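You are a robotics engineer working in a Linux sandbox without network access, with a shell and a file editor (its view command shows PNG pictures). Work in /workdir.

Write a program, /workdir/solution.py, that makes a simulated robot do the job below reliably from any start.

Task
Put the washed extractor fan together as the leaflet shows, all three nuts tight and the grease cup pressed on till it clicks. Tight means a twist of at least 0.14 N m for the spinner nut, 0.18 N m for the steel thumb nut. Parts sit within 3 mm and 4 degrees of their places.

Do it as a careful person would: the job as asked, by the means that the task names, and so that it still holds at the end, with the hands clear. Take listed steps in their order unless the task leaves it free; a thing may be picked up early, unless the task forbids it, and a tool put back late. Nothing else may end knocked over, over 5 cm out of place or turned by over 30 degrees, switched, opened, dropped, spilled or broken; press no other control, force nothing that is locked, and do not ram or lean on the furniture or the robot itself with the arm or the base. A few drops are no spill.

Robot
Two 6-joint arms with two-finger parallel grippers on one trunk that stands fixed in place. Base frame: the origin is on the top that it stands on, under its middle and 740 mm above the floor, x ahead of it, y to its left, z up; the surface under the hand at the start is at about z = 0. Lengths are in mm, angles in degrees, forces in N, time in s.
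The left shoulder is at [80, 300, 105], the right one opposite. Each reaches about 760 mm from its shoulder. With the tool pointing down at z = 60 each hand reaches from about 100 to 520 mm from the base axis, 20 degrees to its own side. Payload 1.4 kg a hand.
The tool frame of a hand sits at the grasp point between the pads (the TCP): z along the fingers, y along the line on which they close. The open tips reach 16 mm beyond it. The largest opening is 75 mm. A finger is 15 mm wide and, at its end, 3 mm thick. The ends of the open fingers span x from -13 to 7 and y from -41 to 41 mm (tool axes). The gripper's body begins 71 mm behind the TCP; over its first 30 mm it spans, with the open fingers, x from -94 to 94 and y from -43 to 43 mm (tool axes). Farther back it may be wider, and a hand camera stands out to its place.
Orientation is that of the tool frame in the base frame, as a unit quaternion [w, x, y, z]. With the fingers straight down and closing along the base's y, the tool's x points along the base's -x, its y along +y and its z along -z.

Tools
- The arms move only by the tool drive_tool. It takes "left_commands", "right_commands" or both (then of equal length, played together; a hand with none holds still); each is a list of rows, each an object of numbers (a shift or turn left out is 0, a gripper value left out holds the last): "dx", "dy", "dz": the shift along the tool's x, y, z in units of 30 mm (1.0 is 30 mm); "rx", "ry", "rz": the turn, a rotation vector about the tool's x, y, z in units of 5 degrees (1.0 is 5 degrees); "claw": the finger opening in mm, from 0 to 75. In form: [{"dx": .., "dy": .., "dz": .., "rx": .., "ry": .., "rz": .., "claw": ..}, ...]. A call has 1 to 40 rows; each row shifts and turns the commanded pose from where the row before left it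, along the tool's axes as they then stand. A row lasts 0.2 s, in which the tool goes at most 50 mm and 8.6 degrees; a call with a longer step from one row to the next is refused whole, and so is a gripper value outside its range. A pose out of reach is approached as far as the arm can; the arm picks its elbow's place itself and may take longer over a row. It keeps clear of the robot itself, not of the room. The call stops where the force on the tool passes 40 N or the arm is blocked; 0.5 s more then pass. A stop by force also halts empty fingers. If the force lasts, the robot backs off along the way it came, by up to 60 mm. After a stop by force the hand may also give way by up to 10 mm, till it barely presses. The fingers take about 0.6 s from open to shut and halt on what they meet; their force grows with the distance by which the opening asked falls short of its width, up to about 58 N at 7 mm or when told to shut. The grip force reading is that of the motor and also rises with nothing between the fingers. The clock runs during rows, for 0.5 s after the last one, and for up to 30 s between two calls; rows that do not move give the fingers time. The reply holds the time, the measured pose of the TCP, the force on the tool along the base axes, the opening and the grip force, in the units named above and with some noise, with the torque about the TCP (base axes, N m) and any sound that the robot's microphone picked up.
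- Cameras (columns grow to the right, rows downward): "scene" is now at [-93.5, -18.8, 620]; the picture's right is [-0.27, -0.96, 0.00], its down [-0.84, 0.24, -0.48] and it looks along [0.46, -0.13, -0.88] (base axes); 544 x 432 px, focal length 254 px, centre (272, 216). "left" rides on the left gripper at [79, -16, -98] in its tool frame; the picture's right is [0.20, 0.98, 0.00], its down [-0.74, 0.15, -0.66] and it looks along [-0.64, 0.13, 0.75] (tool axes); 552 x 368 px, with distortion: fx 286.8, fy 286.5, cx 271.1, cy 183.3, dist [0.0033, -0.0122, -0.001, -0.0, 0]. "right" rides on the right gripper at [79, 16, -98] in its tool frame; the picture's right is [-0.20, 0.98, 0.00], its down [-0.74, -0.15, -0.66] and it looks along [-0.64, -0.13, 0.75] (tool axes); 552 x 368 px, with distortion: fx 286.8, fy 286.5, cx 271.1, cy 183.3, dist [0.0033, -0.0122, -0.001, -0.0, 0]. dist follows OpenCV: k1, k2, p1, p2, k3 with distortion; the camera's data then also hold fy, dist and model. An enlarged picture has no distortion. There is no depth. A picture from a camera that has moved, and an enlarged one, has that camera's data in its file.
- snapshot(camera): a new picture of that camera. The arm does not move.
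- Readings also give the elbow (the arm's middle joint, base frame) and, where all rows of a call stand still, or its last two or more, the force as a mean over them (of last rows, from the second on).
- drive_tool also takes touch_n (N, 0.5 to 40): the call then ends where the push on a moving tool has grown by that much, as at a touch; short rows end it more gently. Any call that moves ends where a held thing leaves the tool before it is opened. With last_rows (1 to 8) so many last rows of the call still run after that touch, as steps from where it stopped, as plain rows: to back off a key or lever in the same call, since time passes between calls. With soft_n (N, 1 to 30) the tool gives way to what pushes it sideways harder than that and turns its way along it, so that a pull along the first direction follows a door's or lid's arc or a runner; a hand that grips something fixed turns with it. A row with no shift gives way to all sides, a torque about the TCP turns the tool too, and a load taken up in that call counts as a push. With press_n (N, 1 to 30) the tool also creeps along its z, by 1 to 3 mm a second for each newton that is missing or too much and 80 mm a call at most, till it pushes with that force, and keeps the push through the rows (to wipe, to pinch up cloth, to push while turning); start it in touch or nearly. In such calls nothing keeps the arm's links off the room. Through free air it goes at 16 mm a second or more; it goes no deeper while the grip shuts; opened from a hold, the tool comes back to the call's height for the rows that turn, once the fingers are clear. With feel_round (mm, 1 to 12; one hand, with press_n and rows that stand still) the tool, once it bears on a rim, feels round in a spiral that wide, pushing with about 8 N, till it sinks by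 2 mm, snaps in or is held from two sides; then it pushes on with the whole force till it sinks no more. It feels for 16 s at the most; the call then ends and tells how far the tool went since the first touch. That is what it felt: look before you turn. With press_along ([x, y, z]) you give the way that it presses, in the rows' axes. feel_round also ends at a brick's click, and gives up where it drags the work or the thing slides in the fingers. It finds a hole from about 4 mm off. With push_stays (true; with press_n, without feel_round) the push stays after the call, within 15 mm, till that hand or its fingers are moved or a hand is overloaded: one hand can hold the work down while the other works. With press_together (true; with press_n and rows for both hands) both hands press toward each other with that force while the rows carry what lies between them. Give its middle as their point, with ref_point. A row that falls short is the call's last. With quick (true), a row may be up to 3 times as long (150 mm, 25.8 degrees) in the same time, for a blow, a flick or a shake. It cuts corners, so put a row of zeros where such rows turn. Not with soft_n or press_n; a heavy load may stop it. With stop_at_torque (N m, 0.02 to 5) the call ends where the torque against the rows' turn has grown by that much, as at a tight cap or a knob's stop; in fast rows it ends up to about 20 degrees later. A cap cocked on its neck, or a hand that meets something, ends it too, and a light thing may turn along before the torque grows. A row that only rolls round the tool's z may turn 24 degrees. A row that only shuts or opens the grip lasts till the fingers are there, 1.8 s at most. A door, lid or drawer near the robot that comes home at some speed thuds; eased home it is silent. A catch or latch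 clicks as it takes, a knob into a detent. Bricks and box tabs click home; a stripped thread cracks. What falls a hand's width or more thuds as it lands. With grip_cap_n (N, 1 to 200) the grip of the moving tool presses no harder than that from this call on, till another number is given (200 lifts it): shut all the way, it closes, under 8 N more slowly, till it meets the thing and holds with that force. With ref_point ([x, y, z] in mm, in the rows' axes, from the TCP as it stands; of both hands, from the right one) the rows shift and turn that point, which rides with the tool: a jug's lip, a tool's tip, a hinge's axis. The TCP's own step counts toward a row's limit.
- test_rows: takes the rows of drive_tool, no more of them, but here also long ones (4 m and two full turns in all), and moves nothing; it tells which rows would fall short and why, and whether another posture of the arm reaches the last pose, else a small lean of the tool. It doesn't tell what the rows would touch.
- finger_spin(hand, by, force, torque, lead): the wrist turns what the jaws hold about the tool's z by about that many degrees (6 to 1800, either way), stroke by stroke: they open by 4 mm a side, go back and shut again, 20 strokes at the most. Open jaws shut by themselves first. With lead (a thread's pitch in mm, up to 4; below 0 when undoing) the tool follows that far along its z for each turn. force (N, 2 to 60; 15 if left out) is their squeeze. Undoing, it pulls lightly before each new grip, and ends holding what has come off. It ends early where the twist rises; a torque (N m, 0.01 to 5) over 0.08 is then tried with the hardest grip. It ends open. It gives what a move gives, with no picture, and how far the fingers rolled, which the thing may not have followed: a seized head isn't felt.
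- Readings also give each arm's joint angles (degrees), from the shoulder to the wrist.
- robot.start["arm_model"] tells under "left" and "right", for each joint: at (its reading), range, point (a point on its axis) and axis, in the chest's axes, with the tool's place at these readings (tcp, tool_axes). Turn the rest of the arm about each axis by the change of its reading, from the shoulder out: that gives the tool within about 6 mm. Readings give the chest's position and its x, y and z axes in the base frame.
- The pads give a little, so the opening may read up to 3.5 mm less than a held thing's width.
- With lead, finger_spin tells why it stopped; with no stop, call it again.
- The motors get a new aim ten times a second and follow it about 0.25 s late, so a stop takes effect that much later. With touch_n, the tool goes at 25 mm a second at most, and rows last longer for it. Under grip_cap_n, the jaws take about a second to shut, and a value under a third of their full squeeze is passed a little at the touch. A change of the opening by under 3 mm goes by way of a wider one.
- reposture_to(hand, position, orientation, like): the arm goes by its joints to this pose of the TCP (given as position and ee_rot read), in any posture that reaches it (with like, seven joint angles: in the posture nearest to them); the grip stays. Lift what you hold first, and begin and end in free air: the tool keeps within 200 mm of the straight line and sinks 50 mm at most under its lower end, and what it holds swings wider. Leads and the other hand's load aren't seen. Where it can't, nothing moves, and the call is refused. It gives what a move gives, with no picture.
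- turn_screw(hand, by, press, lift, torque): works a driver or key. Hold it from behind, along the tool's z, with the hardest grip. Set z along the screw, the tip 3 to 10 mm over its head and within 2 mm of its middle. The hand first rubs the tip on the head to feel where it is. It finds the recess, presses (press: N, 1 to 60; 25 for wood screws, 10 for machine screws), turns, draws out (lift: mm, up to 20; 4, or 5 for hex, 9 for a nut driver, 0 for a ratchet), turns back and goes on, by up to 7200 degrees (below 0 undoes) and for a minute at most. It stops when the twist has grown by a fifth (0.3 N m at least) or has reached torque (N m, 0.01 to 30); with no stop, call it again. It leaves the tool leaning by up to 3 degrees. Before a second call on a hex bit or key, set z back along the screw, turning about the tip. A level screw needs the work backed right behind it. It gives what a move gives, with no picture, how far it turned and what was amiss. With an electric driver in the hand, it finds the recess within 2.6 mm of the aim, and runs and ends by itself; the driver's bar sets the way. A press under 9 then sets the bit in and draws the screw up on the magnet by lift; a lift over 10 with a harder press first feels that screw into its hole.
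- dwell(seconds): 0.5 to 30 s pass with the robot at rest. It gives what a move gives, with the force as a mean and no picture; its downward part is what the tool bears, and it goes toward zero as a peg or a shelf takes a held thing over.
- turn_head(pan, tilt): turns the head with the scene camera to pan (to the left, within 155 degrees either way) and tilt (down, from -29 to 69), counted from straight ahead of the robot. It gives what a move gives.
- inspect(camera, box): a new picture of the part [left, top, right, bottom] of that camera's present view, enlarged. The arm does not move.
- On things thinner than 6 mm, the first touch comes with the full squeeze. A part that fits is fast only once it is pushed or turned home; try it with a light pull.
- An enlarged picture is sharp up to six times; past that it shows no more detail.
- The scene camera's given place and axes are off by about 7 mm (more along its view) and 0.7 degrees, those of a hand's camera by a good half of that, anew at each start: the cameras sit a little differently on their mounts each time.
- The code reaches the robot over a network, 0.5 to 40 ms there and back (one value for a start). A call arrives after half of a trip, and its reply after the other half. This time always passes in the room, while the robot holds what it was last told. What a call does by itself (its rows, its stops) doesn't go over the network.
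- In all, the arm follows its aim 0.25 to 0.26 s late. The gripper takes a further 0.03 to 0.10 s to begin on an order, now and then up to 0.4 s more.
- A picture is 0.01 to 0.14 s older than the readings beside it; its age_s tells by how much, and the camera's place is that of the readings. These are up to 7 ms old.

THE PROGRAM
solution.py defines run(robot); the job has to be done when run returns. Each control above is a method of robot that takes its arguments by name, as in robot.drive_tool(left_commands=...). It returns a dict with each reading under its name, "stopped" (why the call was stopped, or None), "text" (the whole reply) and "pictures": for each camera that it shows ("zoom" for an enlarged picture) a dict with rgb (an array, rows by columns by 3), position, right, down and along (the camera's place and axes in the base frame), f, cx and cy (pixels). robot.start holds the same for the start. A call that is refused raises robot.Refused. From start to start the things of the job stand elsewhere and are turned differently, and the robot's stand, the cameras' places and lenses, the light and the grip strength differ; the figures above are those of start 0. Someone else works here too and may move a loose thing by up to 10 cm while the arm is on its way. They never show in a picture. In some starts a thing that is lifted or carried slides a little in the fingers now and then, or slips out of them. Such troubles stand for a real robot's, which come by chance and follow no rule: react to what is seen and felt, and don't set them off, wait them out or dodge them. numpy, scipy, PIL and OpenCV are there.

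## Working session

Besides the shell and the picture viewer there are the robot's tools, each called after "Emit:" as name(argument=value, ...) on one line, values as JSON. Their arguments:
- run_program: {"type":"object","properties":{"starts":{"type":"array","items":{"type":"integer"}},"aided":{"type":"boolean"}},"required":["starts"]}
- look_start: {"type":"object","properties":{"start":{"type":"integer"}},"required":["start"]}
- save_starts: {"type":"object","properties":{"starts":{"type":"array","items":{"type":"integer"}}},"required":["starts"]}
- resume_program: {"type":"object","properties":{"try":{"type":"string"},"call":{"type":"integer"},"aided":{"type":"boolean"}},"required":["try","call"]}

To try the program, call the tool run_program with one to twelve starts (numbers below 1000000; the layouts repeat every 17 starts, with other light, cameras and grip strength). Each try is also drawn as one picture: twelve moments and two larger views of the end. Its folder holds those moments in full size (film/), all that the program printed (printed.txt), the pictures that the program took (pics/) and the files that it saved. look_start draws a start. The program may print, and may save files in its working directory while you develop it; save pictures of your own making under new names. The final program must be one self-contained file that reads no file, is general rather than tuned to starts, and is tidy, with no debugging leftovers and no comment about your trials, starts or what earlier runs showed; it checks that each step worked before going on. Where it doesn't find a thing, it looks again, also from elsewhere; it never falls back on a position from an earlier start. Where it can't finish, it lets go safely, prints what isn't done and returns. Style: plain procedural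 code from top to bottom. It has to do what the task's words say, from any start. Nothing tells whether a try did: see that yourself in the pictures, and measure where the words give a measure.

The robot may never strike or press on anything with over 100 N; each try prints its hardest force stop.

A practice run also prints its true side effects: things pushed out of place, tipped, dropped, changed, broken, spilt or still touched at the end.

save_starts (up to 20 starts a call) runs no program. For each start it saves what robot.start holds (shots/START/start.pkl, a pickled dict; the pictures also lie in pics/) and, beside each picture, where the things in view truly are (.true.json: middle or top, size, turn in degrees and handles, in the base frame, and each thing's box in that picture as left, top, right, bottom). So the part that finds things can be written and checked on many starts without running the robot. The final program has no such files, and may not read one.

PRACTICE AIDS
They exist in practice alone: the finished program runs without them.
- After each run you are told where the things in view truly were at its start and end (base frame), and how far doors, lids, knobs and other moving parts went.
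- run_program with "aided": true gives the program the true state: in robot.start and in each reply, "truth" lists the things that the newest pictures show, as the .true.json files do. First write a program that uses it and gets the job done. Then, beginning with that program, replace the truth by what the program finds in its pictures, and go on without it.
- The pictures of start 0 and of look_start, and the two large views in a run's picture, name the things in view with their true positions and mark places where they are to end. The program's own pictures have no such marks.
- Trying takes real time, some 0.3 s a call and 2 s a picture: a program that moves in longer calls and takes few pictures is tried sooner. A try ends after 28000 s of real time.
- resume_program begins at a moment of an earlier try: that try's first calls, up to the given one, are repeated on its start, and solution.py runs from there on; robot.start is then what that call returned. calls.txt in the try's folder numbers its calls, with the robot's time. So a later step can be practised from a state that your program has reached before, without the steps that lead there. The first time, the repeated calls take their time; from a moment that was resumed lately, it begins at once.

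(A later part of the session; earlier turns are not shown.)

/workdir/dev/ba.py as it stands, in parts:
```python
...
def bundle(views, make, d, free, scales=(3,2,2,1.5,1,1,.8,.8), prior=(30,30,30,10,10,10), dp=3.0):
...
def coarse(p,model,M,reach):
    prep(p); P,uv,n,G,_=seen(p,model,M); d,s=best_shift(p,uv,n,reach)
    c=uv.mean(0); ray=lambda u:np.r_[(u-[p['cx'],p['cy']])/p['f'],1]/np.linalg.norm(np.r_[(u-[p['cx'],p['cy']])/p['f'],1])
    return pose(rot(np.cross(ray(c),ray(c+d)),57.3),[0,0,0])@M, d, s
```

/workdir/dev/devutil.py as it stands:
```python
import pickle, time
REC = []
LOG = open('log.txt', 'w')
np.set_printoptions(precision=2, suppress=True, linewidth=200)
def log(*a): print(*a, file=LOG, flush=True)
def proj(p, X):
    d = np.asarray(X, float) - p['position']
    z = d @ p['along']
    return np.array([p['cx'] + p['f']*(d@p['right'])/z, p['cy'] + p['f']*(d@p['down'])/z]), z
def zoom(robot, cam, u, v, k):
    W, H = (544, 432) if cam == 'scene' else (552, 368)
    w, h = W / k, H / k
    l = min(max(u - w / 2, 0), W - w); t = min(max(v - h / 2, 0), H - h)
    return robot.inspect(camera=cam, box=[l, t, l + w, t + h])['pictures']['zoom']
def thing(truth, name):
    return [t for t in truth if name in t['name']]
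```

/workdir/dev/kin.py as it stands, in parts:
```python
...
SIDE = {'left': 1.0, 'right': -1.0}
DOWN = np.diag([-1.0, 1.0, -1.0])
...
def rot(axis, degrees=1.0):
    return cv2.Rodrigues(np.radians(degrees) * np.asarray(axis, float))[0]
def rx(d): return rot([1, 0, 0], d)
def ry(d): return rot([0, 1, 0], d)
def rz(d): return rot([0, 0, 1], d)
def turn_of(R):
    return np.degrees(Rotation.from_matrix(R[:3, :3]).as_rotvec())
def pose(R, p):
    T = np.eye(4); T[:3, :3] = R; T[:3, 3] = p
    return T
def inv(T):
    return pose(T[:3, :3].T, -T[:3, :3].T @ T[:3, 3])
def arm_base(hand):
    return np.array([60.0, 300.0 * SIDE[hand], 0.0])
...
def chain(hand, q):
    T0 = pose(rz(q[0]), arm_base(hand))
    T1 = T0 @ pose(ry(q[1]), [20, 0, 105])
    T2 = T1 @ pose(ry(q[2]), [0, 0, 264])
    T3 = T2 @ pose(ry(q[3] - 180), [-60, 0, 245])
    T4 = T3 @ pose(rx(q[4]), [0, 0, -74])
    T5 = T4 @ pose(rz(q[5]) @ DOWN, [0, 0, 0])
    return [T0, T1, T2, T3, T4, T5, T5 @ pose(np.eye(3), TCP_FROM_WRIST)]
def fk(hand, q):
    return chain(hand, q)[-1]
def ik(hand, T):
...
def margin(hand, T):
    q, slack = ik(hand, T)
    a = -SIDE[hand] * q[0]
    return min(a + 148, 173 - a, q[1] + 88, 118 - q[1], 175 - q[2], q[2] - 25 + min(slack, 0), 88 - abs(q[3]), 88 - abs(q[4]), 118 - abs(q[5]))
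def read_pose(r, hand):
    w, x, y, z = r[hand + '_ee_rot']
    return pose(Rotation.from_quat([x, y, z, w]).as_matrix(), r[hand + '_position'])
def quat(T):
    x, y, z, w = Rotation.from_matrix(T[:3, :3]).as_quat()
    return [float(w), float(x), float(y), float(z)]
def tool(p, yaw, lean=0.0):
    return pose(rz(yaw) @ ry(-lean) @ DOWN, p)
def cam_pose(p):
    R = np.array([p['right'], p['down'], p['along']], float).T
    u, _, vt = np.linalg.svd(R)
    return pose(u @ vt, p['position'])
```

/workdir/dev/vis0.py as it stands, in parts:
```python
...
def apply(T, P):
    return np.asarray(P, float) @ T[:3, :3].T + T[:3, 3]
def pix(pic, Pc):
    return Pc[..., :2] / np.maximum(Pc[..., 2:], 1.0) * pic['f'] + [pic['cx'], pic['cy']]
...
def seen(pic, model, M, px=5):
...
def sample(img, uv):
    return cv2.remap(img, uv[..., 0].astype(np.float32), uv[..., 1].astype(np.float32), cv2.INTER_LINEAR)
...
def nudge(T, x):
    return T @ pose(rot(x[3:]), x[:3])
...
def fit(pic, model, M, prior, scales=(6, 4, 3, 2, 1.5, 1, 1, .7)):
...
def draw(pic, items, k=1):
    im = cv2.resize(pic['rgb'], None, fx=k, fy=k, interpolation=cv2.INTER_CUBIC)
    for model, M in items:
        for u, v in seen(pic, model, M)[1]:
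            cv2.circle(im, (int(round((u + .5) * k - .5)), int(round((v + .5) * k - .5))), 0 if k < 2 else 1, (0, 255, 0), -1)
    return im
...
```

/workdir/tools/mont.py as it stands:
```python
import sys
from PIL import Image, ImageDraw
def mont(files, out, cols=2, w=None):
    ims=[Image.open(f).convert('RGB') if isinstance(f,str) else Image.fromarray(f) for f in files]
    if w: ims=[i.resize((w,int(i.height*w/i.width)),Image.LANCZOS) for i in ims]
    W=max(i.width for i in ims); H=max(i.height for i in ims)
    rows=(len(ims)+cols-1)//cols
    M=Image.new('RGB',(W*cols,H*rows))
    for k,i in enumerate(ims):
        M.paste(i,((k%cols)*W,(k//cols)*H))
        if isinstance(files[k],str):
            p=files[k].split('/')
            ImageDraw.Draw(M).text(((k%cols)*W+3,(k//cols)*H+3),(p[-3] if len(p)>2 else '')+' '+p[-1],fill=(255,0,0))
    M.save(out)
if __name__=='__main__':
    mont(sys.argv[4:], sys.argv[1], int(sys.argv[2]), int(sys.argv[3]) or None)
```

View /tmp/a.png

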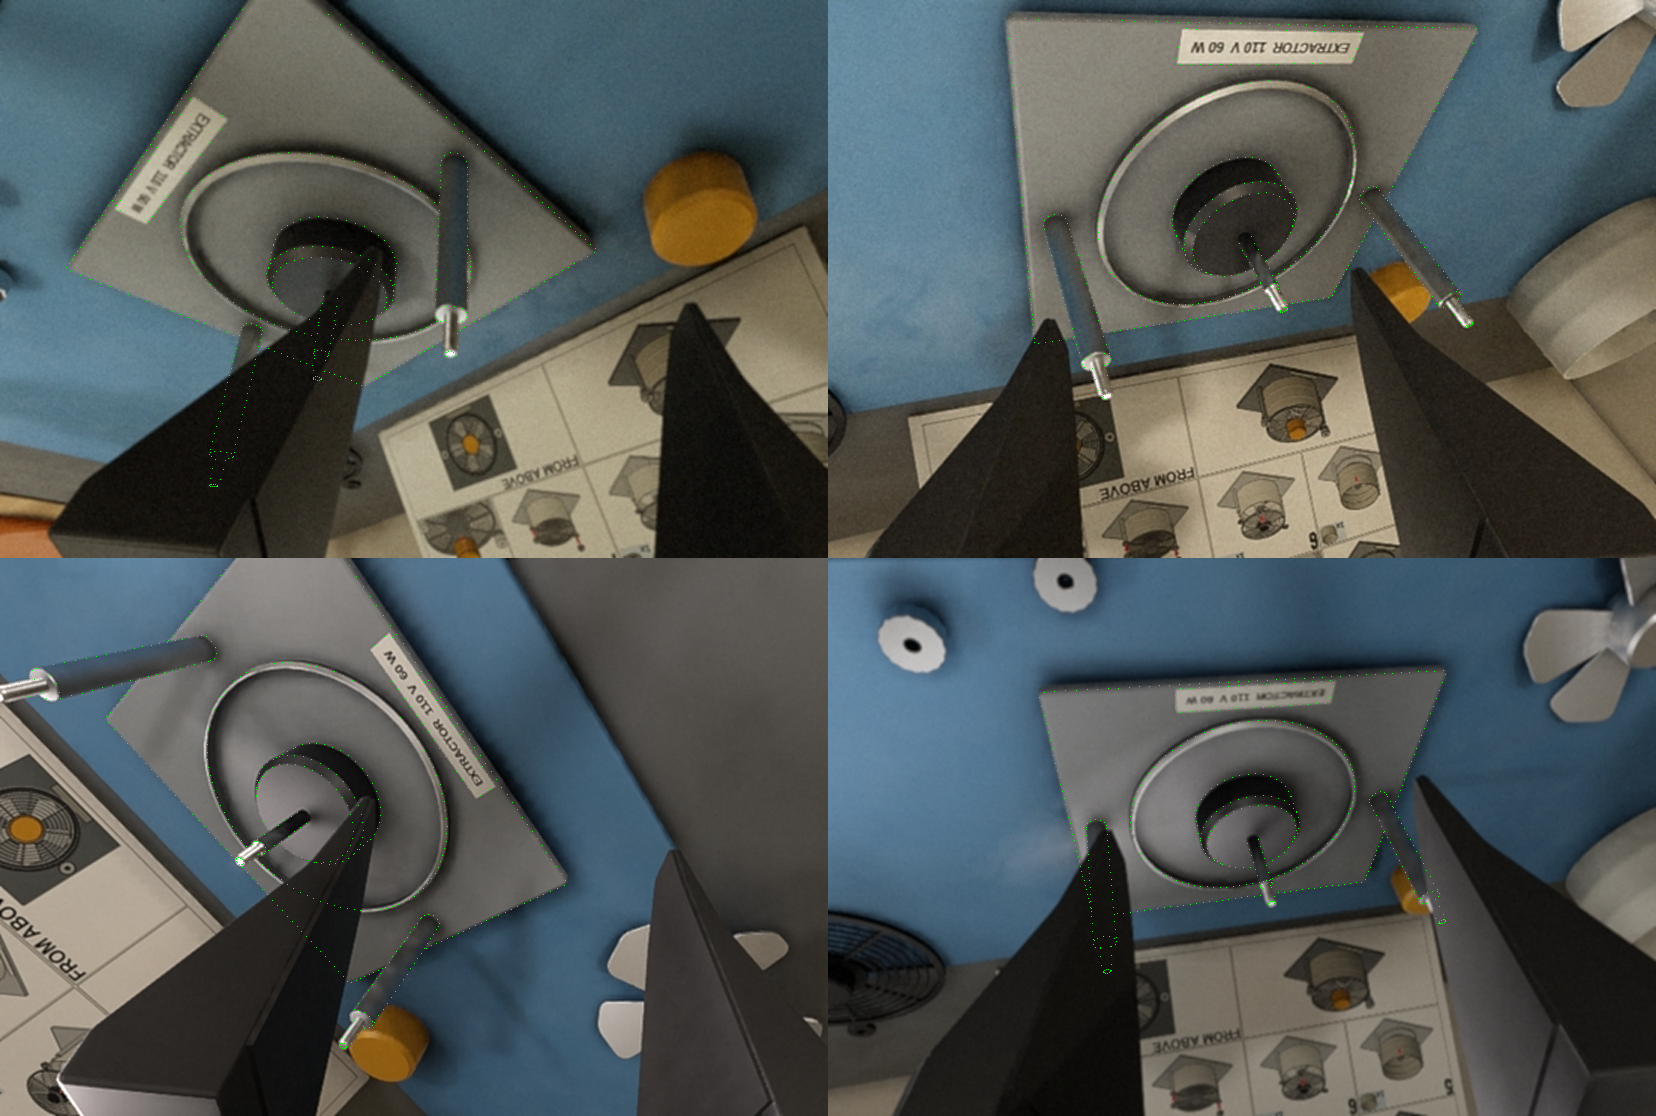

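```bash
cd /workdir/dev && cat > t3.py <<'EOF'
from ba import *
from scipy.optimize import least_squares
out=pickle.load(open('poses1.pkl','rb'))
def grav(h,q):
    Ts=chain(h,q); ms=[(1,1.3,[0,0,132]),(2,1.0,[-50,0,120]),(3,.45,[0,0,-50]),(4,.4,[0,0,-10]),(5,.7,[15,0,80])]
    ax=[Ts[0][:3,2],Ts[1][:3,1],Ts[2][:3,1],Ts[3][:3,1],Ts[4][:3,0],-Ts[5][:3,2]]
    return np.array([sum(ax[j]@np.cross(apply(Ts[i],c)-Ts[j][:3,3],[0,0,-9.81*m]) for i,m,c in ms if i>=j)/1000 for j in range(6)])
for h in SIDE:
  for s in (4,21):
    rows=[o for o in out if o[0]==s and o[1]==h]
    X=[inv(read_pose(o[2],h))@o[4] for o in rows]
    X0=X[0]; print(s,h,'X std',np.std([x[:3,3] for x in X],0))
    Q=[ik(h,o[4]@inv(X0))[0] for o in rows]; Gv=[grav(h,q) for q in Q]
    Dq=[np.sign(Q[i]-Q[i-1]) for i in range(len(Q))]
    def res(x,use):
        x=x*use; r=[]
        for q,o,g,dq in zip(Q,rows,Gv,Dq):
            C=nudge(np.eye(4),x[12:18])@fk(h,q+x[:6]+x[18:24]*g+x[24:30]*dq+x[31:37]*(q-np.mean(Q,0))/100)@nudge(np.eye(4),x[6:12])@X0
            Cm=o[3].copy(); c=np.array([348,58,40]); Cm[:3,3]=c+(Cm[:3,3]-c)*(1+x[30]/100)
            E=C@inv(Cm)
            r.append(np.r_[apply(E,c)-c,turn_of(E)*4])
        return np.r_[np.ravel(r),x*.03]
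    for name,idx in [('off+cam',range(12)),('+base',[*range(18),30]),('+grav',[*range(24),30]),('+backlash',range(31)),('+gain',range(37))]:
        use=np.zeros(37); use[list(idx)]=1
        x=np.zeros(37)
        for it in range(3):
            r=res(x,use); J=np.stack([(res(x+e*.01,use)-r)*100 for e in np.eye(37)[list(idx)]],1)
            w=1/np.sqrt(1+(r/1.5)**2) if it else np.ones(len(r))
            x[list(idx)]-=np.linalg.lstsq(J*w[:,None],r*w,rcond=None)[0]
        r=res(x,use)[:-37].reshape(-1,6)/[1,1,1,4,4,4]
        print('  ',name,np.sqrt((r**2).mean(0)))
        if name in('+base','+gain'): print('      off',x[:6],'cam',x[6:12],'base',x[12:18],'scale',x[30].round(2)); 
        if name=='+gain': print('      grav',x[18:24],'bl',x[24:30],'gain',x[31:])
EOF
time python3 t3.py
```

```text
4 left X std [0.45 0.89 0.23]
   off+cam [1.58 3.19 1.93 0.33 0.18 0.28]
   +base [0.63 0.94 0.8  0.17 0.14 0.21]
      off [ 2.86  0.22  0.19  3.49 -0.8   1.02] cam [-1.61 -0.74 -5.99 -0.22 -0.47 -0.6 ] base [ 2.83  6.39 -9.86  0.26 -0.96 -2.82] scale 0.22
   +grav [0.64 0.93 0.82 0.14 0.12 0.21]
   +backlash [0.6  0.61 0.82 0.13 0.1  0.17]
   +gain [0.59 0.59 0.79 0.14 0.11 0.17]
      off [ 3.05  1.29  0.09  3.75 -0.77  0.95] cam [-2.75 -0.58 -1.23 -0.23 -0.41 -0.57] base [ 2.66  5.41 -7.56 -0.02 -1.23 -2.88] scale -0.57
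      grav [-0.   -0.21 -0.03 -0.01 -0.64 -1.31] bl [-0.16 -0.02  0.01 -0.02 -0.05 -0.08] gain [-0.02  2.96 -0.42 -1.44 -1.89 -0.03]
21 left X std [0.63 0.38 0.24]
   off+cam [1.64 2.96 1.88 0.31 0.2  0.29]
   +base [0.56 0.96 0.66 0.15 0.17 0.21]
      off [ 2.81  0.08  0.02  3.78 -0.82  0.5 ] cam [ 3.96  0.33 -7.46 -0.27 -0.7  -1.16] base [  2.85   6.57 -11.02   0.3   -0.88  -2.76] scale -0.06
   +grav [0.53 0.97 0.7  0.12 0.15 0.21]
   +backlash [0.5  0.61 0.72 0.13 0.13 0.15]
   +gain [0.53 0.58 0.7  0.13 0.13 0.15]
      off [ 2.84  0.91 -1.06  3.87 -0.78  0.45] cam [ 3.51  0.54 -3.53 -0.28 -0.6  -1.08] base [ 2.63  5.84 -8.27  0.06 -1.04 -2.65] scale -0.51
      grav [ 0.   -0.13  0.15  0.06  0.25 -1.7 ] bl [-0.18 -0.01  0.01 -0.01 -0.06 -0.05] gain [ 0.13  1.72 -0.31 -0.77 -0.69 -0.06]
4 right X std [0.29 0.3  0.19]
   off+cam [0.91 0.92 1.39 0.18 0.21 0.16]
   +base [0.8  0.72 0.59 0.11 0.14 0.15]
      off [ 0.27  0.07  0.32 -0.69  0.99 -0.04] cam [ 6.02 -1.8  -7.71  0.56 -0.13  0.8 ] base [ 0.74 -3.78 -5.9  -0.26 -0.68 -0.1 ] scale 0.59
   +grav [0.81 0.65 0.56 0.11 0.12 0.15]
   +backlash [0.54 0.4  0.49 0.1  0.11 0.07]
   +gain [0.52 0.36 0.47 0.09 0.11 0.06]
      off [-0.18  1.3  -0.61  0.37  1.    0.19] cam [ 3.57 -1.95 -4.42  0.5  -0.14  1.15] base [ 0.7  -2.09 -9.72  0.03 -0.91  0.44] scale -0.91
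      grav [ 0.   -0.17  0.04 -0.33 -0.85 -0.12] bl [-0.13 -0.01 -0.01 -0.01 -0.02 -0.03] gain [-0.43  2.06 -0.89 -2.08 -2.13 -0.01]
21 right X std [0.27 0.23 0.15]
   off+cam [0.96 0.85 1.43 0.19 0.22 0.16]
   +base [0.77 0.68 0.55 0.12 0.14 0.15]
      off [ 0.29 -0.05  0.51 -0.8   1.05  0.25] cam [ 2.46 -2.42 -7.81  0.02  0.03  1.04] base [ 0.67 -3.61 -6.25 -0.28 -0.67 -0.24] scale 0.66
   +grav [0.8  0.62 0.54 0.11 0.12 0.15]
   +backlash [0.5  0.41 0.46 0.11 0.11 0.09]
   +gain [0.5  0.4  0.47 0.1  0.11 0.08]
      off [-0.19 -0.8   2.3   0.07  1.07  0.47] cam [-0.11 -2.59 -5.11 -0.03 -0.01  1.35] base [  0.63  -1.89 -10.48  -0.08  -0.83   0.32] scale -0.92
      grav [ 0.    0.13 -0.44 -0.29 -1.03  0.74] bl [-0.12  0.    0.   -0.01 -0.02 -0.04] gain [-0.39 -2.41 -1.08 -2.78 -1.98 -0.  ]
real	0m14.826s
user	0m14.900s
sys	0m0.076s
```

```bash
cd /workdir/dev && cat > t4.py <<'EOF'
from ba import *
t,R=pickle.load(open(f'/workdir/runs/006_start21/rec.pkl','rb'))
F=[(n,r,p) for n,r,p in R if 'fingers' in n]
for n,r,p in F: print(n, r[n.split()[0]+'_grip_width'], p['f'],p['cx'],p['cy'])
mont([F[i][2]['rgb'] for i in (0,2,3,5,7,8)],'/tmp/a.png',3)
for h in SIDE:
    X=np.array([inv(read_pose(r,h))@cam_pose(p) for s in (4,21) for n,r,p in pickle.load(open(f'/workdir/runs/006_start{s}/rec.pkl','rb'))[1] if n==h])
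    print(h,X.mean(0).round(4).tolist())
    X=np.array([inv(read_pose(d,h))@cam_pose(d['pictures'][h]) for d in [pickle.load(open(f'/workdir/shots/{s}/start.pkl','rb')) for s in range(17)]])
    print(X.mean(0)[:3,3],X.std(0)[:3,3])
EOF
python3 t4.py
```

```text
left fingers 75.1 573.0 276.1 186.4
left fingers 50.0 573.0 276.1 186.4
left fingers 25.1 573.0 276.1 186.4
left fingers 0.0 573.0 276.1 186.4
left fingers 75.1 573.0 276.1 186.4
right fingers 75.1 573.0 276.1 186.4
right fingers 50.0 573.0 276.1 186.4
right fingers 25.1 573.0 276.1 186.4
right fingers 0.0 573.0 276.1 186.4
right fingers 75.1 573.0 276.1 186.4
left [[0.2015, -0.7383, -0.6437, 78.8963], [0.9795, 0.152, 0.1324, -16.6743], [0.0001, -0.6571, 0.7538, -96.9866], [0.0, 0.0, 0.0, 1.0]]
[ 78.82 -16.24 -96.69] [0.66 0.67 0.16]
right [[-0.2036, -0.7382, -0.6431, 78.6093], [0.9791, -0.1531, -0.1342, 16.1075], [0.0006, -0.657, 0.7539, -97.7995], [0.0, 0.0, 0.0, 1.0]]
[ 78.47  16.2  -97.75] [0.27 0.34 0.24]
```

View /tmp/a.png

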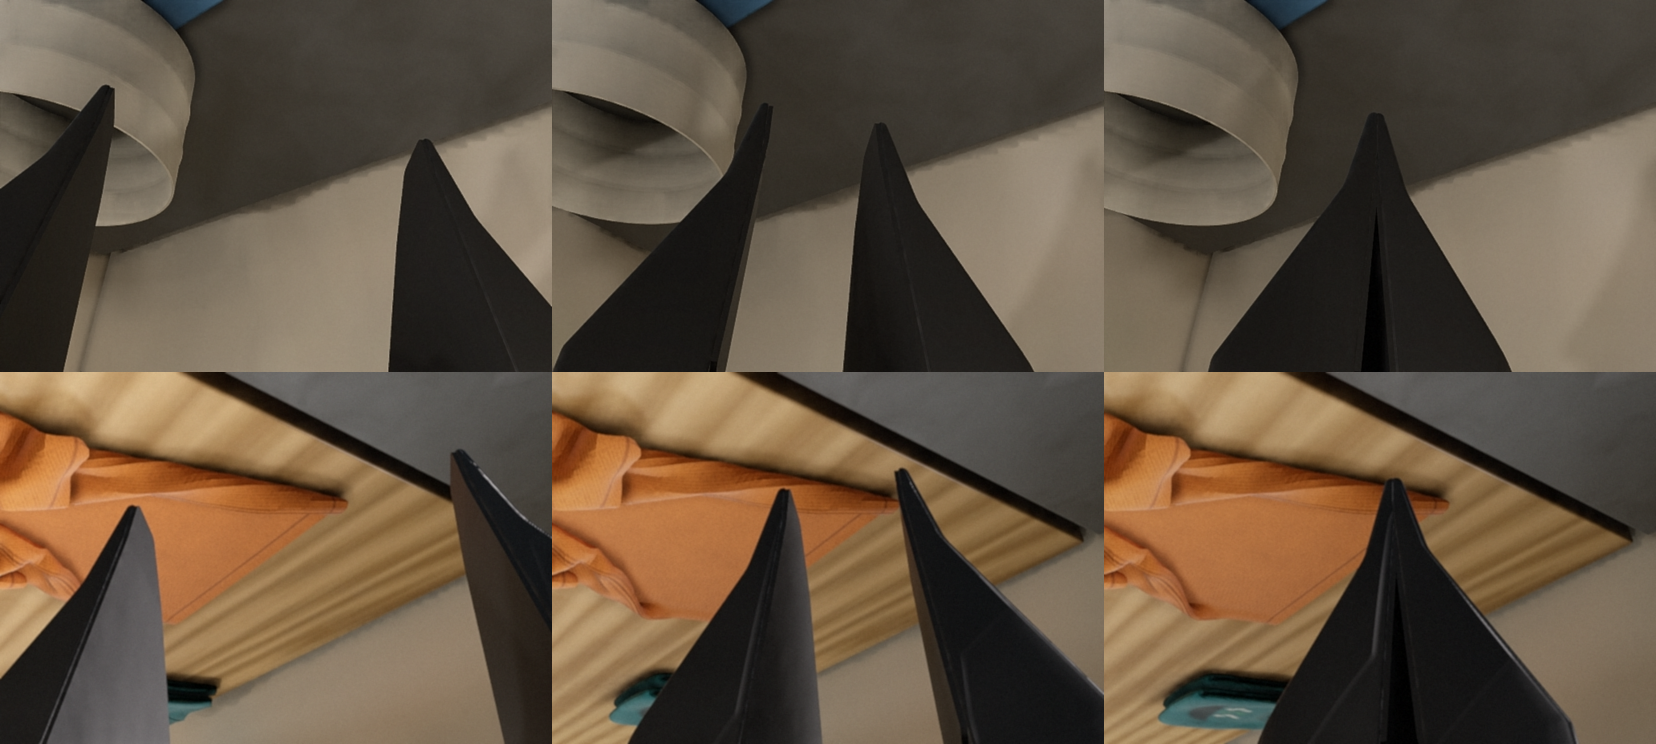

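```bash
cd /workdir/dev && cat > t5.py <<'EOF'
from ba import *
XC={'left':pose(np.array([[0.2015,-0.7383,-0.6437],[0.9795,0.152,0.1324],[0.0001,-0.6571,0.7538]]),[78.8,-16.2,-97.2]),
    'right':pose(np.array([[-0.2036,-0.7382,-0.6431],[0.9791,-0.1531,-0.1342],[0.0006,-0.657,0.7539]]),[78.5,16.2,-97.7])}
ims=[]
for s in (4,21):
  t,R=pickle.load(open(f'/workdir/runs/006_start{s}/rec.pkl','rb'))
  F=[(n,r,p) for n,r,p in R if 'fingers' in n]
  for h,i in (('left',0),('right',5)):
    p=F[i][2]
    x,z=np.meshgrid(np.arange(-50,30,1/5),np.arange(-70,30,1/5))
    uv=pix(p,apply(inv(XC[h]),np.stack([x,0*x+37.5*SIDE[h],z],-1)))
    im=sample(p['rgb'],uv); im=(255*(im/255)**.5).astype(np.uint8)
    for k in range(0,500,50):
        im[k,::3]=[0,255,0] if k!=350 else [255,0,0]
    for k in range(0,400,50):
        im[::3,k]=[0,255,0] if k!=250 else [255,0,0]
    ims.append(im)
mont(ims,'/tmp/a.png',4)
EOF
python3 t5.py
```

```text
(no output)
```

View /tmp/a.png

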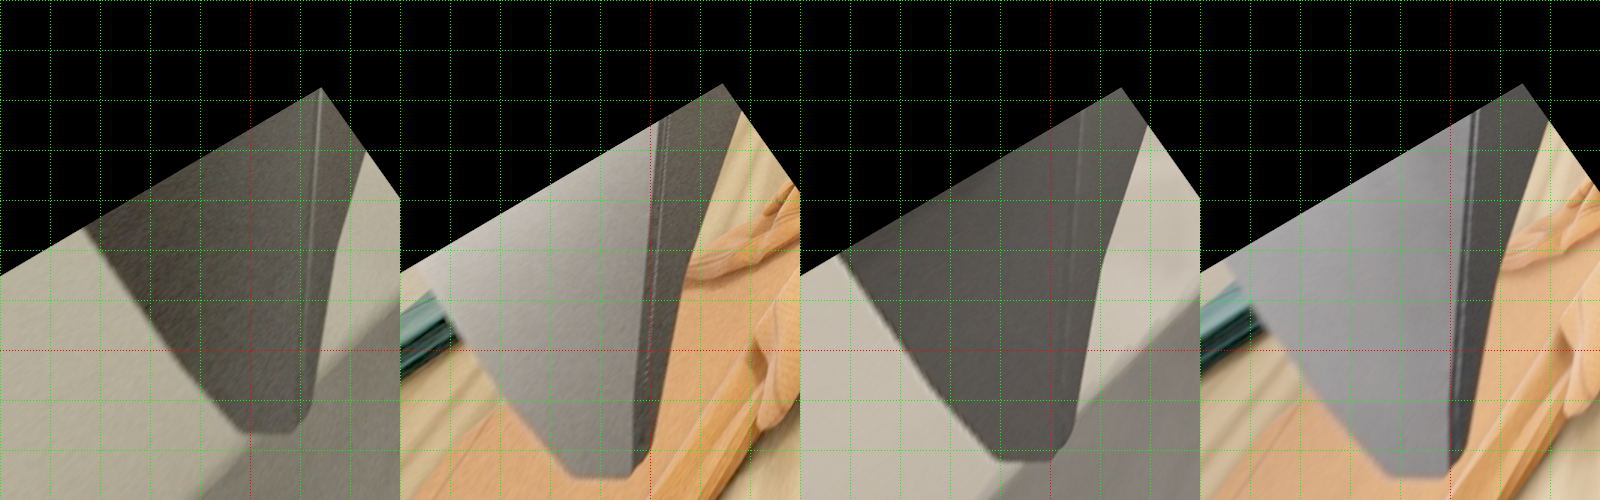

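```bash
cd /workdir/dev && cat > e2.py <<'EOF'
def run(robot):
    s = robot.start; truth = s['truth']
    rng = np.random.default_rng(1)
    X = {h: inv(read_pose(s, h)) @ cam_pose(s['pictures'][h]) for h in SIDE}
    def go(h, T):
        try:
            robot.reposture_to(hand=h, position=T[:3, 3].tolist(), orientation=quat(T))
            return robot.dwell(seconds=0.5)
        except robot.Refused as e:
            log('refused', e)
    def park(h, a=40):
        return go(h, tool(arm_base(h) + rz(SIDE[h]*a) @ [230, 0, 220], SIDE[h]*a, 20))
    for h in SIDE:
        d = read_pose(s,h)[:3,3] - arm_base(h)
        go(h, tool(read_pose(s,h)[:3,3]+[0,0,60], np.degrees(np.arctan2(d[1], d[0])), 15)); park(h)
    for h in SIDE:
        park(h, 0)
        for t in truth:
            name = t['name']
            if name.split()[-1] in ('board', 'leaflet', 't-shirt') or 'size' not in t: continue
            c = np.array(t['centre']); n = 0
            if 'plate' in name: c[2] = 50
            for _ in range(20000):
                if n >= (14 if 'plate' in name else 4): break
                pos = c + [rng.uniform(-250, 100), rng.uniform(-250, 250), 0]; pos[2] = rng.uniform(172, 240 if max(t['size']) > 100 else 185)
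                d = pos - arm_base(h); a = np.degrees(np.arctan2(d[1], d[0]))
                if pos[0] > 440 or pos[0] < 170 or abs(pos[1]) > 520 or np.hypot(*d[:2]) < 170: continue
                T = pose(rz(a) @ ry(-rng.uniform(0, 25)) @ rx(rng.uniform(-15, 15)) @ rz(rng.uniform(-105, 105)) @ DOWN, pos)
                v = (inv(T @ X[h]) @ np.r_[c, 1])[:3]
                if abs(v[0] / v[2]) > .45 or not -.45 < v[1] / v[2] < (.05 if 'plate' in name else -.2) or margin(h, T) < 3: continue
                r = go(h, T)
                if r is None: continue
                n += 1
                r['cmd'] = T
                k = 1.3 if 'plate' in name else np.clip(300 / (max(t['size']) * 287 / v[2] + 35), 1.2, 5)
                REC.append((h, r, zoom(robot, h, 271 + 287 * v[0] / v[2], 183 + 287 * v[1] / v[2], k), t))
        park(h, 0)
        for w in (75, 55, 35, 15, 75):
            r = robot.drive_tool(**{h + '_commands': [{'claw': w}, {}]})
            REC.append((h, r, zoom(robot, h, 271, 200, 1.7), {'name': 'fingers'}))
        park(h)
    pickle.dump((truth, REC), open('rec.pkl', 'wb'))
EOF
cat kin.py devutil.py e2.py > ../solution.py
```

```text
(no output)
```

Emit:
run_program(starts=[0,8,11,15], aided=true)

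```text
start 0: the program ran to its end; ended at 189 s after 244 calls; force stops 0; side effects: none; picture: runs/007_start0/film.png
truly, at the start (base frame, mm): fan motor plate middle [253.0, -139.0, 68.0], turned 16.0 degrees; shaft spacer middle [96.0, -488.0, 5.0], turned 136.0 degrees; fan wheel middle [180.0, 127.0, 24.0], turned 88.0 degrees; fan cowl middle [434.0, 204.0, 53.0], turned -112.0 degrees; wire guard middle [348.0, -438.0, 18.0], turned -90.0 degrees; spinner nut middle [176.0, -495.0, 18.0], turned 157.0 degrees; steel thumb nut middle [10.0, -494.0, 8.0], turned 10.0 degrees; steel thumb nut middle [230.0, -523.0, 16.0], turned 17.0 degrees; grease cup middle [250.0, 250.0, 24.0], turned -53.0 degrees; fan leaflet middle [573.0, -193.0, 133.0], turned -88.0 degrees; blue prep board middle [288.0, -138.0, 4.0], turned -90.0 degrees
truly, at the end (base frame, mm): fan motor plate middle [253.0, -139.0, 68.0], turned 16.0 degrees; fan wheel middle [180.0, 127.0, 24.0], turned 88.0 degrees; fan cowl middle [434.0, 204.0, 53.0], turned -112.0 degrees; wire guard middle [348.0, -438.0, 18.0], turned -90.0 degrees; steel thumb nut middle [10.0, -494.0, 8.0], turned 10.0 degrees; steel thumb nut middle [230.0, -523.0, 16.0], turned 17.0 degrees; grease cup middle [250.0, 250.0, 24.0], turned -53.0 degrees; blue prep board middle [288.0, -138.0, 4.0], turned -90.0 degrees; fan leaflet middle [573.0, -193.0, 133.0], turned -88.0 degrees

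start 8: the program ran to its end; ended at 237 s after 304 calls; force stops 0; side effects: none; picture: runs/007_start8/film.png
truly, at the start (base frame, mm): fan motor plate middle [246.0, 70.0, 68.0], turned 167.0 degrees; shaft spacer middle [363.0, -86.0, 13.0], turned 17.0 degrees; fan wheel middle [227.0, 358.0, 24.0], turned 143.0 degrees; fan cowl middle [466.0, 465.0, 53.0], turned 23.0 degrees; wire guard middle [349.0, -258.0, 18.0], turned 83.0 degrees; spinner nut middle [437.0, 15.0, 18.0], turned 133.0 degrees; steel thumb nut middle [170.0, -120.0, 16.0], turned -169.0 degrees; steel thumb nut middle [174.0, -188.0, 16.0], turned 110.0 degrees; grease cup middle [386.0, 292.0, 24.0], turned 46.0 degrees; blue prep board middle [325.0, 93.0, 4.0], turned -91.0 degrees; fan leaflet middle [631.0, 42.0, 133.0], turned -89.0 degrees
truly, at the end (base frame, mm): fan motor plate middle [246.0, 70.0, 68.0], turned 167.0 degrees; shaft spacer middle [363.0, -86.0, 13.0], turned 17.0 degrees; fan wheel middle [227.0, 358.0, 24.0], turned 143.0 degrees; fan cowl middle [466.0, 465.0, 53.0], turned 23.0 degrees; wire guard middle [349.0, -258.0, 18.0], turned 83.0 degrees; spinner nut middle [437.0, 15.0, 18.0], turned 133.0 degrees; steel thumb nut middle [170.0, -120.0, 16.0], turned -169.0 degrees; steel thumb nut middle [174.0, -188.0, 16.0], turned 110.0 degrees; grease cup middle [386.0, 292.0, 24.0], turned 46.0 degrees; orange t-shirt middle [284.0, -742.0, 10.0], its own corners (two of the hem, then the upper outer ends) [[492.0, -909.0, 2.0], [489.0, -601.0, 14.0], [261.0, -627.0, 12.0], [259.0, -874.0, 4.0]], the middle of its top edge [83.0, -727.0, 13.0], 63% lying open; blue prep board middle [325.0, 93.0, 4.0], turned -91.0 degrees

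start 11: the program ran to its end; ended at 238 s after 304 calls; force stops 0; side effects: none; picture: runs/007_start11/film.png
truly, at the start (base frame, mm): fan motor plate middle [338.0, 62.0, 68.0], turned -90.0 degrees; shaft spacer middle [202.0, -190.0, 13.0], turned -54.0 degrees; fan wheel middle [228.0, 349.0, 24.0], turned -88.0 degrees; fan cowl middle [462.0, 497.0, 50.0], turned 28.0 degrees; wire guard middle [424.0, -337.0, 18.0], turned 168.0 degrees; spinner nut middle [171.0, -15.0, 16.0], turned -54.0 degrees; steel thumb nut middle [193.0, -135.0, 16.0], turned -15.0 degrees; steel thumb nut middle [235.0, -353.0, 16.0], turned -170.0 degrees; grease cup middle [440.0, 296.0, 24.0], turned 135.0 degrees; blue prep board middle [338.0, 62.0, 4.0], turned -90.0 degrees; fan leaflet middle [621.0, 101.0, 133.0], turned -91.0 degrees
truly, at the end (base frame, mm): fan motor plate middle [338.0, 62.0, 68.0], turned -90.0 degrees; shaft spacer middle [202.0, -190.0, 13.0], turned -54.0 degrees; fan wheel middle [228.0, 349.0, 24.0], turned -88.0 degrees; fan cowl middle [462.0, 497.0, 50.0], turned 28.0 degrees; wire guard middle [424.0, -337.0, 18.0], turned 168.0 degrees; spinner nut middle [171.0, -15.0, 16.0], turned -54.0 degrees; steel thumb nut middle [193.0, -135.0, 16.0], turned -15.0 degrees; steel thumb nut middle [235.0, -353.0, 16.0], turned -170.0 degrees; grease cup middle [440.0, 296.0, 24.0], turned 135.0 degrees; orange t-shirt middle [284.0, -792.0, 10.0], its own corners (two of the hem, then the upper outer ends) [[492.0, -959.0, 2.0], [489.0, -651.0, 14.0], [261.0, -677.0, 12.0], [259.0, -924.0, 4.0]], the middle of its top edge [83.0, -777.0, 13.0], 63% lying open

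start 15: the program ran to its end; ended at 231 s after 304 calls; force stops 0; side effects: none; picture: runs/007_start15/film.png
truly, at the start (base frame, mm): fan motor plate middle [338.0, 112.0, 68.0], turned -90.0 degrees; shaft spacer middle [143.0, 98.0, 5.0], turned -7.0 degrees; fan wheel middle [280.0, 327.0, 24.0], turned -90.0 degrees; fan cowl middle [499.0, 488.0, 52.0], turned -94.0 degrees; wire guard middle [382.0, -271.0, 18.0], turned -72.0 degrees; spinner nut middle [414.0, -61.0, 18.0], turned 13.0 degrees; steel thumb nut middle [169.0, -229.0, 11.0], turned 155.0 degrees; steel thumb nut middle [161.0, 42.0, 11.0], turned 90.0 degrees; grease cup middle [451.0, 320.0, 24.0], turned 174.0 degrees; blue prep board middle [338.0, 112.0, 4.0], turned -90.0 degrees; fan leaflet middle [614.0, 102.0, 133.0], turned -90.0 degrees
truly, at the end (base frame, mm): fan motor plate middle [338.0, 112.0, 68.0], turned -90.0 degrees; shaft spacer middle [143.0, 98.0, 5.0], turned -7.0 degrees; fan wheel middle [280.0, 327.0, 24.0], turned -90.0 degrees; fan cowl middle [499.0, 488.0, 52.0], turned -94.0 degrees; wire guard middle [382.0, -271.0, 18.0], turned -72.0 degrees; spinner nut middle [414.0, -61.0, 18.0], turned 13.0 degrees; steel thumb nut middle [169.0, -229.0, 11.0], turned 155.0 degrees; steel thumb nut middle [161.0, 42.0, 11.0], turned 90.0 degrees; grease cup middle [451.0, 320.0, 24.0], turned 174.0 degrees; orange t-shirt middle [284.0, -742.0, 10.0], its own corners (two of the hem, then the upper outer ends) [[492.0, -909.0, 2.0], [489.0, -601.0, 14.0], [261.0, -627.0, 12.0], [259.0, -874.0, 4.0]], the middle of its top edge [83.0, -727.0, 13.0], 63% lying open; blue prep board middle [338.0, 112.0, 4.0], turned -90.0 degrees
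```

```bash
cd /workdir/runs/ && cat 007*/log.txt; python3 - <<'EOF'
import pickle,sys,collections
sys.path.insert(0,'/workdir/tools')
from mont import mont
ims=[]
for s,names in ((15,['steel']),(11,['spinner','wheel','guard']),(8,['spacer','cowl'])):
    t,R=pickle.load(open(f'007_start{s}/rec.pkl','rb'))
    print(collections.Counter(x[3]['name'] for x in R))
    for n in names:
        L=[x[2]['rgb'] for x in R if n in x[3]['name']]
        ims+=[L[1],L[-1]]
mont(ims,'/tmp/a.png',3)
EOF
```

```text
Counter({'fan motor plate': 28, 'steel thumb nut': 16, 'fingers': 10, 'shaft spacer': 8, 'fan wheel': 8, 'wire guard': 8, 'spinner nut': 8, 'grease cup': 8, 'fan cowl': 4})
Counter({'fan motor plate': 28, 'steel thumb nut': 16, 'fingers': 10, 'shaft spacer': 8, 'fan wheel': 8, 'wire guard': 8, 'spinner nut': 8, 'grease cup': 8, 'fan cowl': 4})
Counter({'fan motor plate': 28, 'steel thumb nut': 16, 'fingers': 10, 'shaft spacer': 8, 'fan wheel': 8, 'wire guard': 8, 'spinner nut': 8, 'grease cup': 8, 'fan cowl': 4})
```

View /tmp/a.png

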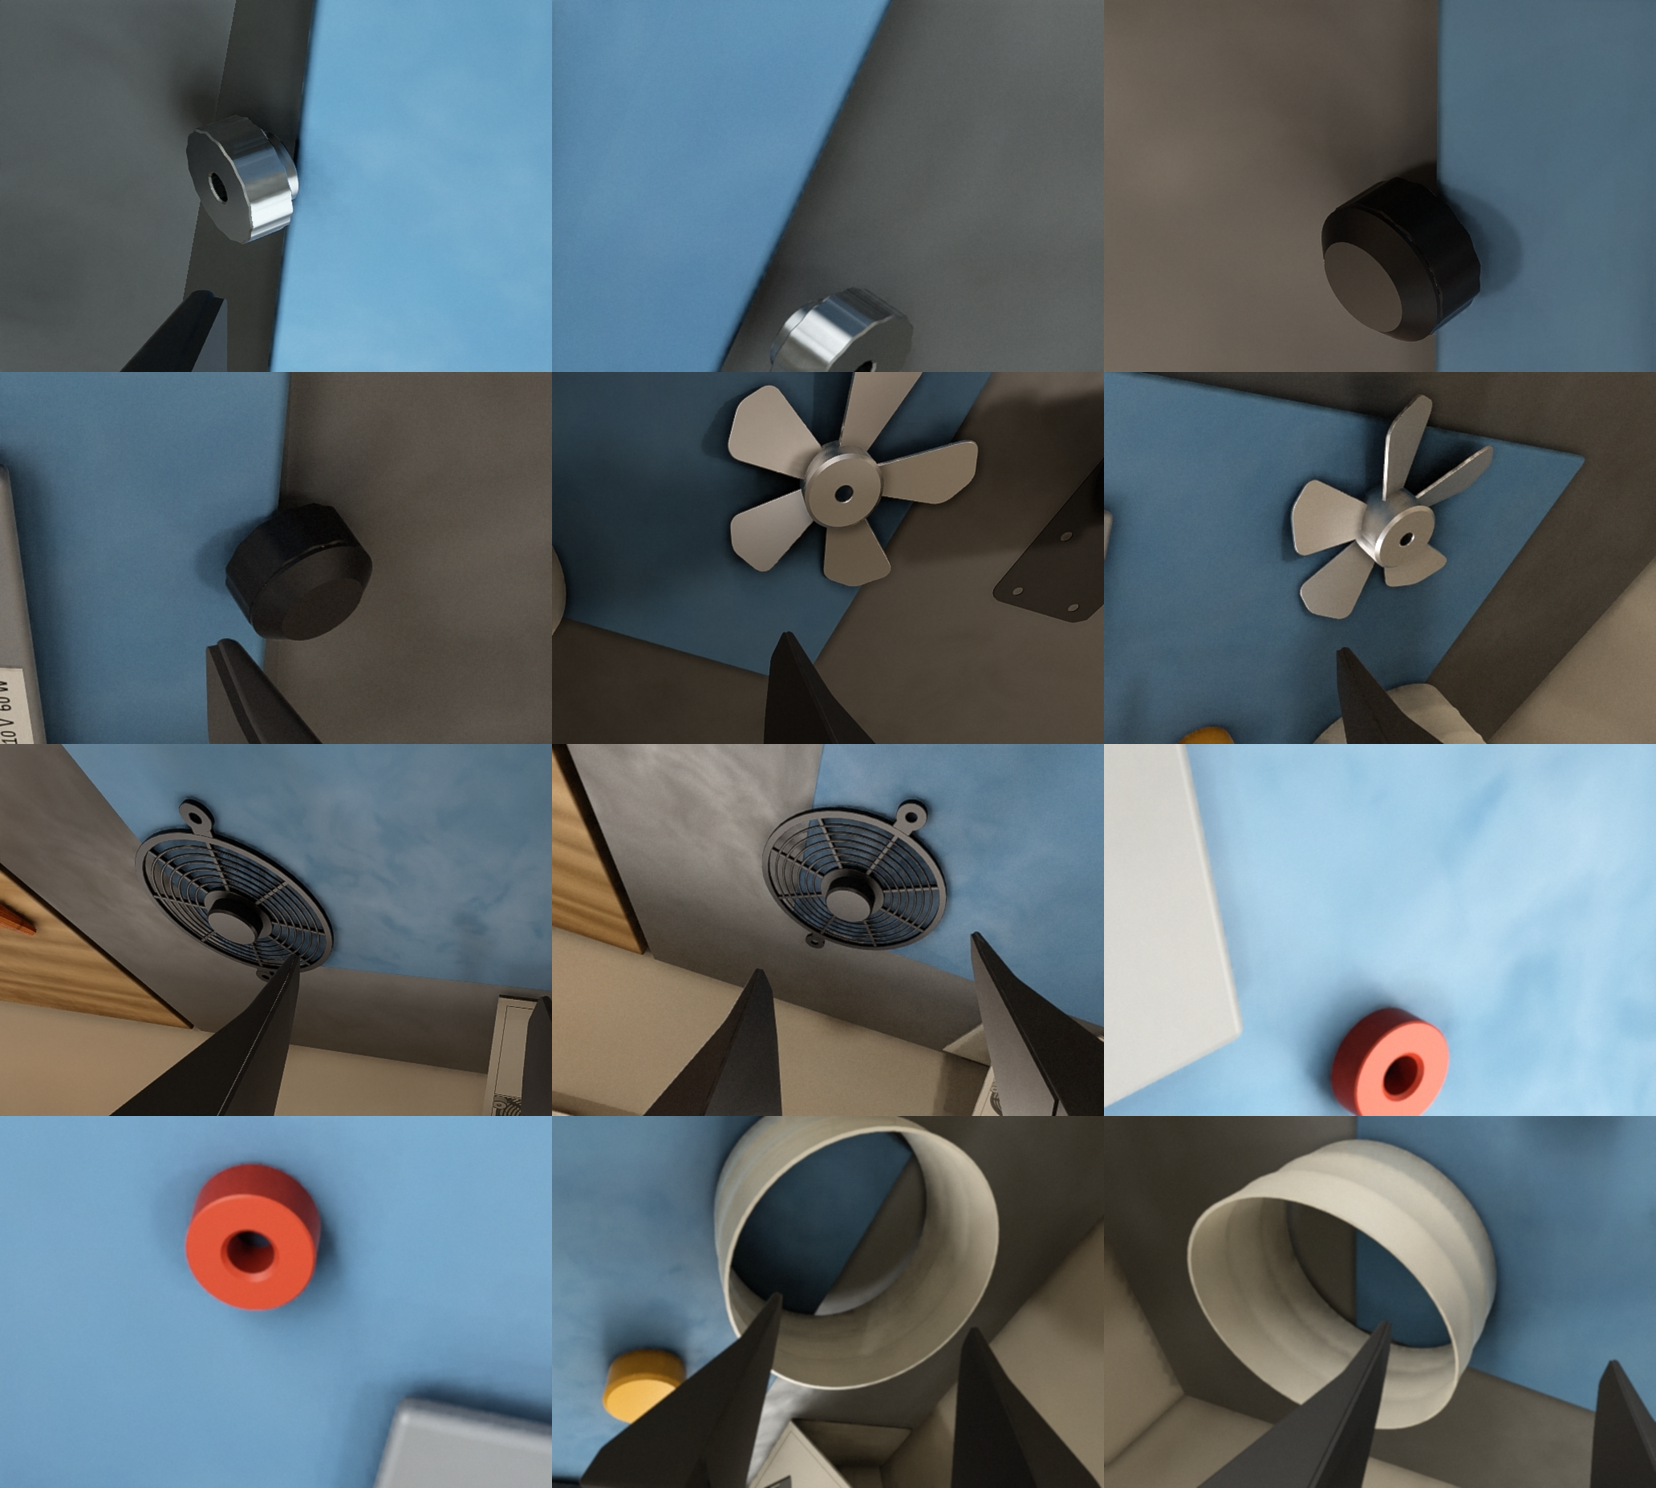

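```bash
cd /workdir/dev && cat > models0.py <<'EOF'
from ba import *
def G(d): return type('D',(),d)
def spacer(d):
    g=G(d); return dict(circles=[(0,0,g.r,g.z0),(0,0,g.r,g.h),(0,0,g.c,10),(0,0,g.b,g.bz)],walls=[(0,0,g.r,0,10)],solids=[(0,0,-1,g.r,0,g.bz),(0,0,g.c,g.r,0,g.h)])
def spinner(d):
    g=G(d); return dict(circles=[(0,0,g.r,g.z0),(0,0,g.r,g.h),(0,0,g.c,20)],walls=[(0,0,g.r,0,g.h)],solids=[(0,0,-1,g.r,0,g.h),(0,0,-1,g.c,0,20)])
def thumb(d):
    g=G(d); return dict(circles=[(0,0,g.r,g.z0),(0,0,g.r,16),(0,0,g.b,16),(0,0,g.c,0)],walls=[(0,0,g.r,g.z0,16),(0,0,g.c,0,g.z0)],solids=[(0,0,-1,g.r,g.z0,16),(0,0,-1,g.c,0,16)])
def cup(d):
    g=G(d); return dict(circles=[(0,0,g.r,g.z0),(0,0,g.r,g.h),(0,0,g.c,32)],walls=[(0,0,g.r,0,g.h)],solids=[(0,0,-1,g.r,0,g.h),(0,0,-1,g.c,0,32)])
def cowl(d):
    g=G(d); return dict(circles=[(0,0,g.r,g.z0),(0,0,g.r,90),(0,0,g.ri,90),(0,0,g.ri,g.z0)],walls=[(0,0,g.w,0,90)],solids=[(0,0,g.ri,g.r,0,90)])
def wheel(d):
    g=G(d); m=dict(circles=[(0,0,g.r,g.h),(0,0,g.c,32),(0,0,g.b,32)],walls=[(0,0,g.r,22,g.h)],solids=[(0,0,-1,g.r,0,g.h),(0,0,-1,g.c,0,32)],lines=[])
    pts=np.array([(22,-g.w0,0),(g.x1,-g.w1,0),(g.x2,-g.w2,0),(g.x3,g.w3,0),(g.x4,g.w4,0),(22,g.w5,0)])
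    for k in range(5):
        Q=pts@(rz(72*k+g.a)@rx(g.p)).T+[0,0,g.z]
        m['lines']+=[(Q[i]+(Q[i+1]-Q[i])*.1,Q[i]+(Q[i+1]-Q[i])*.9) for i in range(5)]
    return m
def guard(d):
    g=G(d); m=dict(circles=[(0,0,85,g.t),(0,0,85,0),(0,0,g.ri,g.t),(0,0,g.r,g.h),(0,0,g.c,g.top),(0,0,g.fl,g.ft)],walls=[(0,0,g.r,5,g.h)],solids=[(0,0,-1,g.r,0,g.h),(0,0,-1,g.c,0,g.top),(0,0,g.ri,85,0,g.t)])
    for x in (g.x,-g.x):
        m['circles']+=[(x,0,g.e,g.et),(x,0,g.b,g.et),(x,0,g.e,0)]; m['solids']+=[(x,0,g.b,g.e,0,g.et)]
    return m
MOD={'shaft spacer':(spacer,dict(r=12,z0=.3,h=9.7,c=5.5,b=4.5,bz=9),['r']),
 'spinner nut':(spinner,dict(r=14.7,z0=0,h=14,c=10),['r']),
 'steel thumb nut':(thumb,dict(r=12.7,z0=5,b=3.2,c=9),['r']),
 'grease cup':(cup,dict(r=27,z0=0,h=29,c=24),['r']),
 'fan cowl':(cowl,dict(r=81.5,ri=79.5,z0=0,w=82),['z0']),
 'fan wheel':(wheel,dict(r=20,h=30,c=18,b=4.5,w0=8,w1=20,w2=9,w3=9,w4=20,w5=8,x1=60,x2=70,x3=70,x4=60,a=0,p=25,z=14),['a','r']),
 'wire guard':(guard,dict(t=4,ri=78,r=20,h=18,c=18.5,top=20,fl=28,ft=4,x=98.5,e=11.5,b=4.5,et=4),[])}
EOF
cat > t6.py <<'EOF'
from models0 import *
data={s:pickle.load(open(f'/workdir/runs/007_start{s}/rec.pkl','rb'))[1] for s in (0,8,11,15)}
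ims=[]
for name,(make,d,fixed) in MOD.items():
    views=[]
    for s,R in data.items():
        for h,r,p,t in R:
            if t['name']!=name: continue
            p=dict(p)
            Rm=(ry(-t['tilt']) if t['tilt']>10 else np.eye(3))@rz(t['yaw'])
            W=pose(Rm,np.array(t['centre'])-Rm@[0,0,t['size'][2]/2])
            C=cam_pose(p)
            if h=='left': C[:3,:3]=rot(rz(-r['left_joint angles'][0])@[0,3,1.4])@C[:3,:3]
            reach=int(p['f']*.06)
            if len(seen(p,make(d),inv(C)@W)[0])<20: continue
            if name=='fan wheel' and not views:
                sc={(a,pp):coarse(p,make({**d,'a':a,'p':pp}),inv(C)@W,reach)[2] for a in range(0,72,4) for pp in (-25,25)}
                d['a'],d['p']=max(sc,key=sc.get); print(d['a'],d['p'])
            M,dd,sc=coarse(p,make(d),inv(C)@W,reach)
            M,q=fit(p,make(d),M,[8,8,8,1,1,2])
            if q>.3: views.append([p,M])
    for i in range(2): d=bundle(views,make,d,[k for k in d if k not in fixed],prior=(5,5,5,.3,.3,.3),dp=1)
    print(name,len(views),{k:round(float(v),2) for k,v in d.items()})
    for p,M in (views[2],views[-2]):
        im=draw(p,[(make(d),M)],2); uv=seen(p,make(d),M)[1]*2; c=(uv.max(0)+uv.min(0))/2; w=int(np.ptp(uv,axis=0).max()*1.15)
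        ims.append(cv2.resize(cv2.getRectSubPix(im,(w,w),tuple(c)),(400,400),interpolation=cv2.INTER_AREA))
mont(ims[2:],'/tmp/a.png',4)
EOF
time python3 t6.py
```

```text
shaft spacer 23 {'r': 12.0, 'z0': 0.14, 'h': 9.46, 'c': 5.39, 'b': 4.39, 'bz': 8.8}
spinner nut 23 {'r': 14.7, 'z0': 0.82, 'h': 15.05, 'c': 9.85}
steel thumb nut 41 {'r': 12.7, 'z0': 5.64, 'b': 3.25, 'c': 6.88}
grease cup 29 {'r': 27.0, 'z0': 0.49, 'h': 28.84, 'c': 24.01}
fan cowl 19 {'r': 79.77, 'ri': 79.77, 'z0': 0.0, 'w': 80.62}
8 -25
fan wheel 28 {'r': 20.0, 'h': 29.59, 'c': 18.05, 'b': 4.13, 'w0': 11.72, 'w1': 24.63, 'w2': 9.73, 'w3': 11.34, 'w4': 15.63, 'w5': 8.32, 'x1': 59.45, 'x2': 71.48, 'x3': 68.08, 'x4': 62.92, 'a': 8.0, 'p': 2.43, 'z': 11.03}
wire guard 28 {'t': 4.29, 'ri': 79.0, 'r': 20.49, 'h': 20.47, 'c': 20.31, 'top': 20.42, 'fl': 29.85, 'ft': 5.01, 'x': 99.51, 'e': 10.74, 'b': 3.95, 'et': 5.01}
real	0m41.340s
user	0m40.471s
sys	0m0.863s
```

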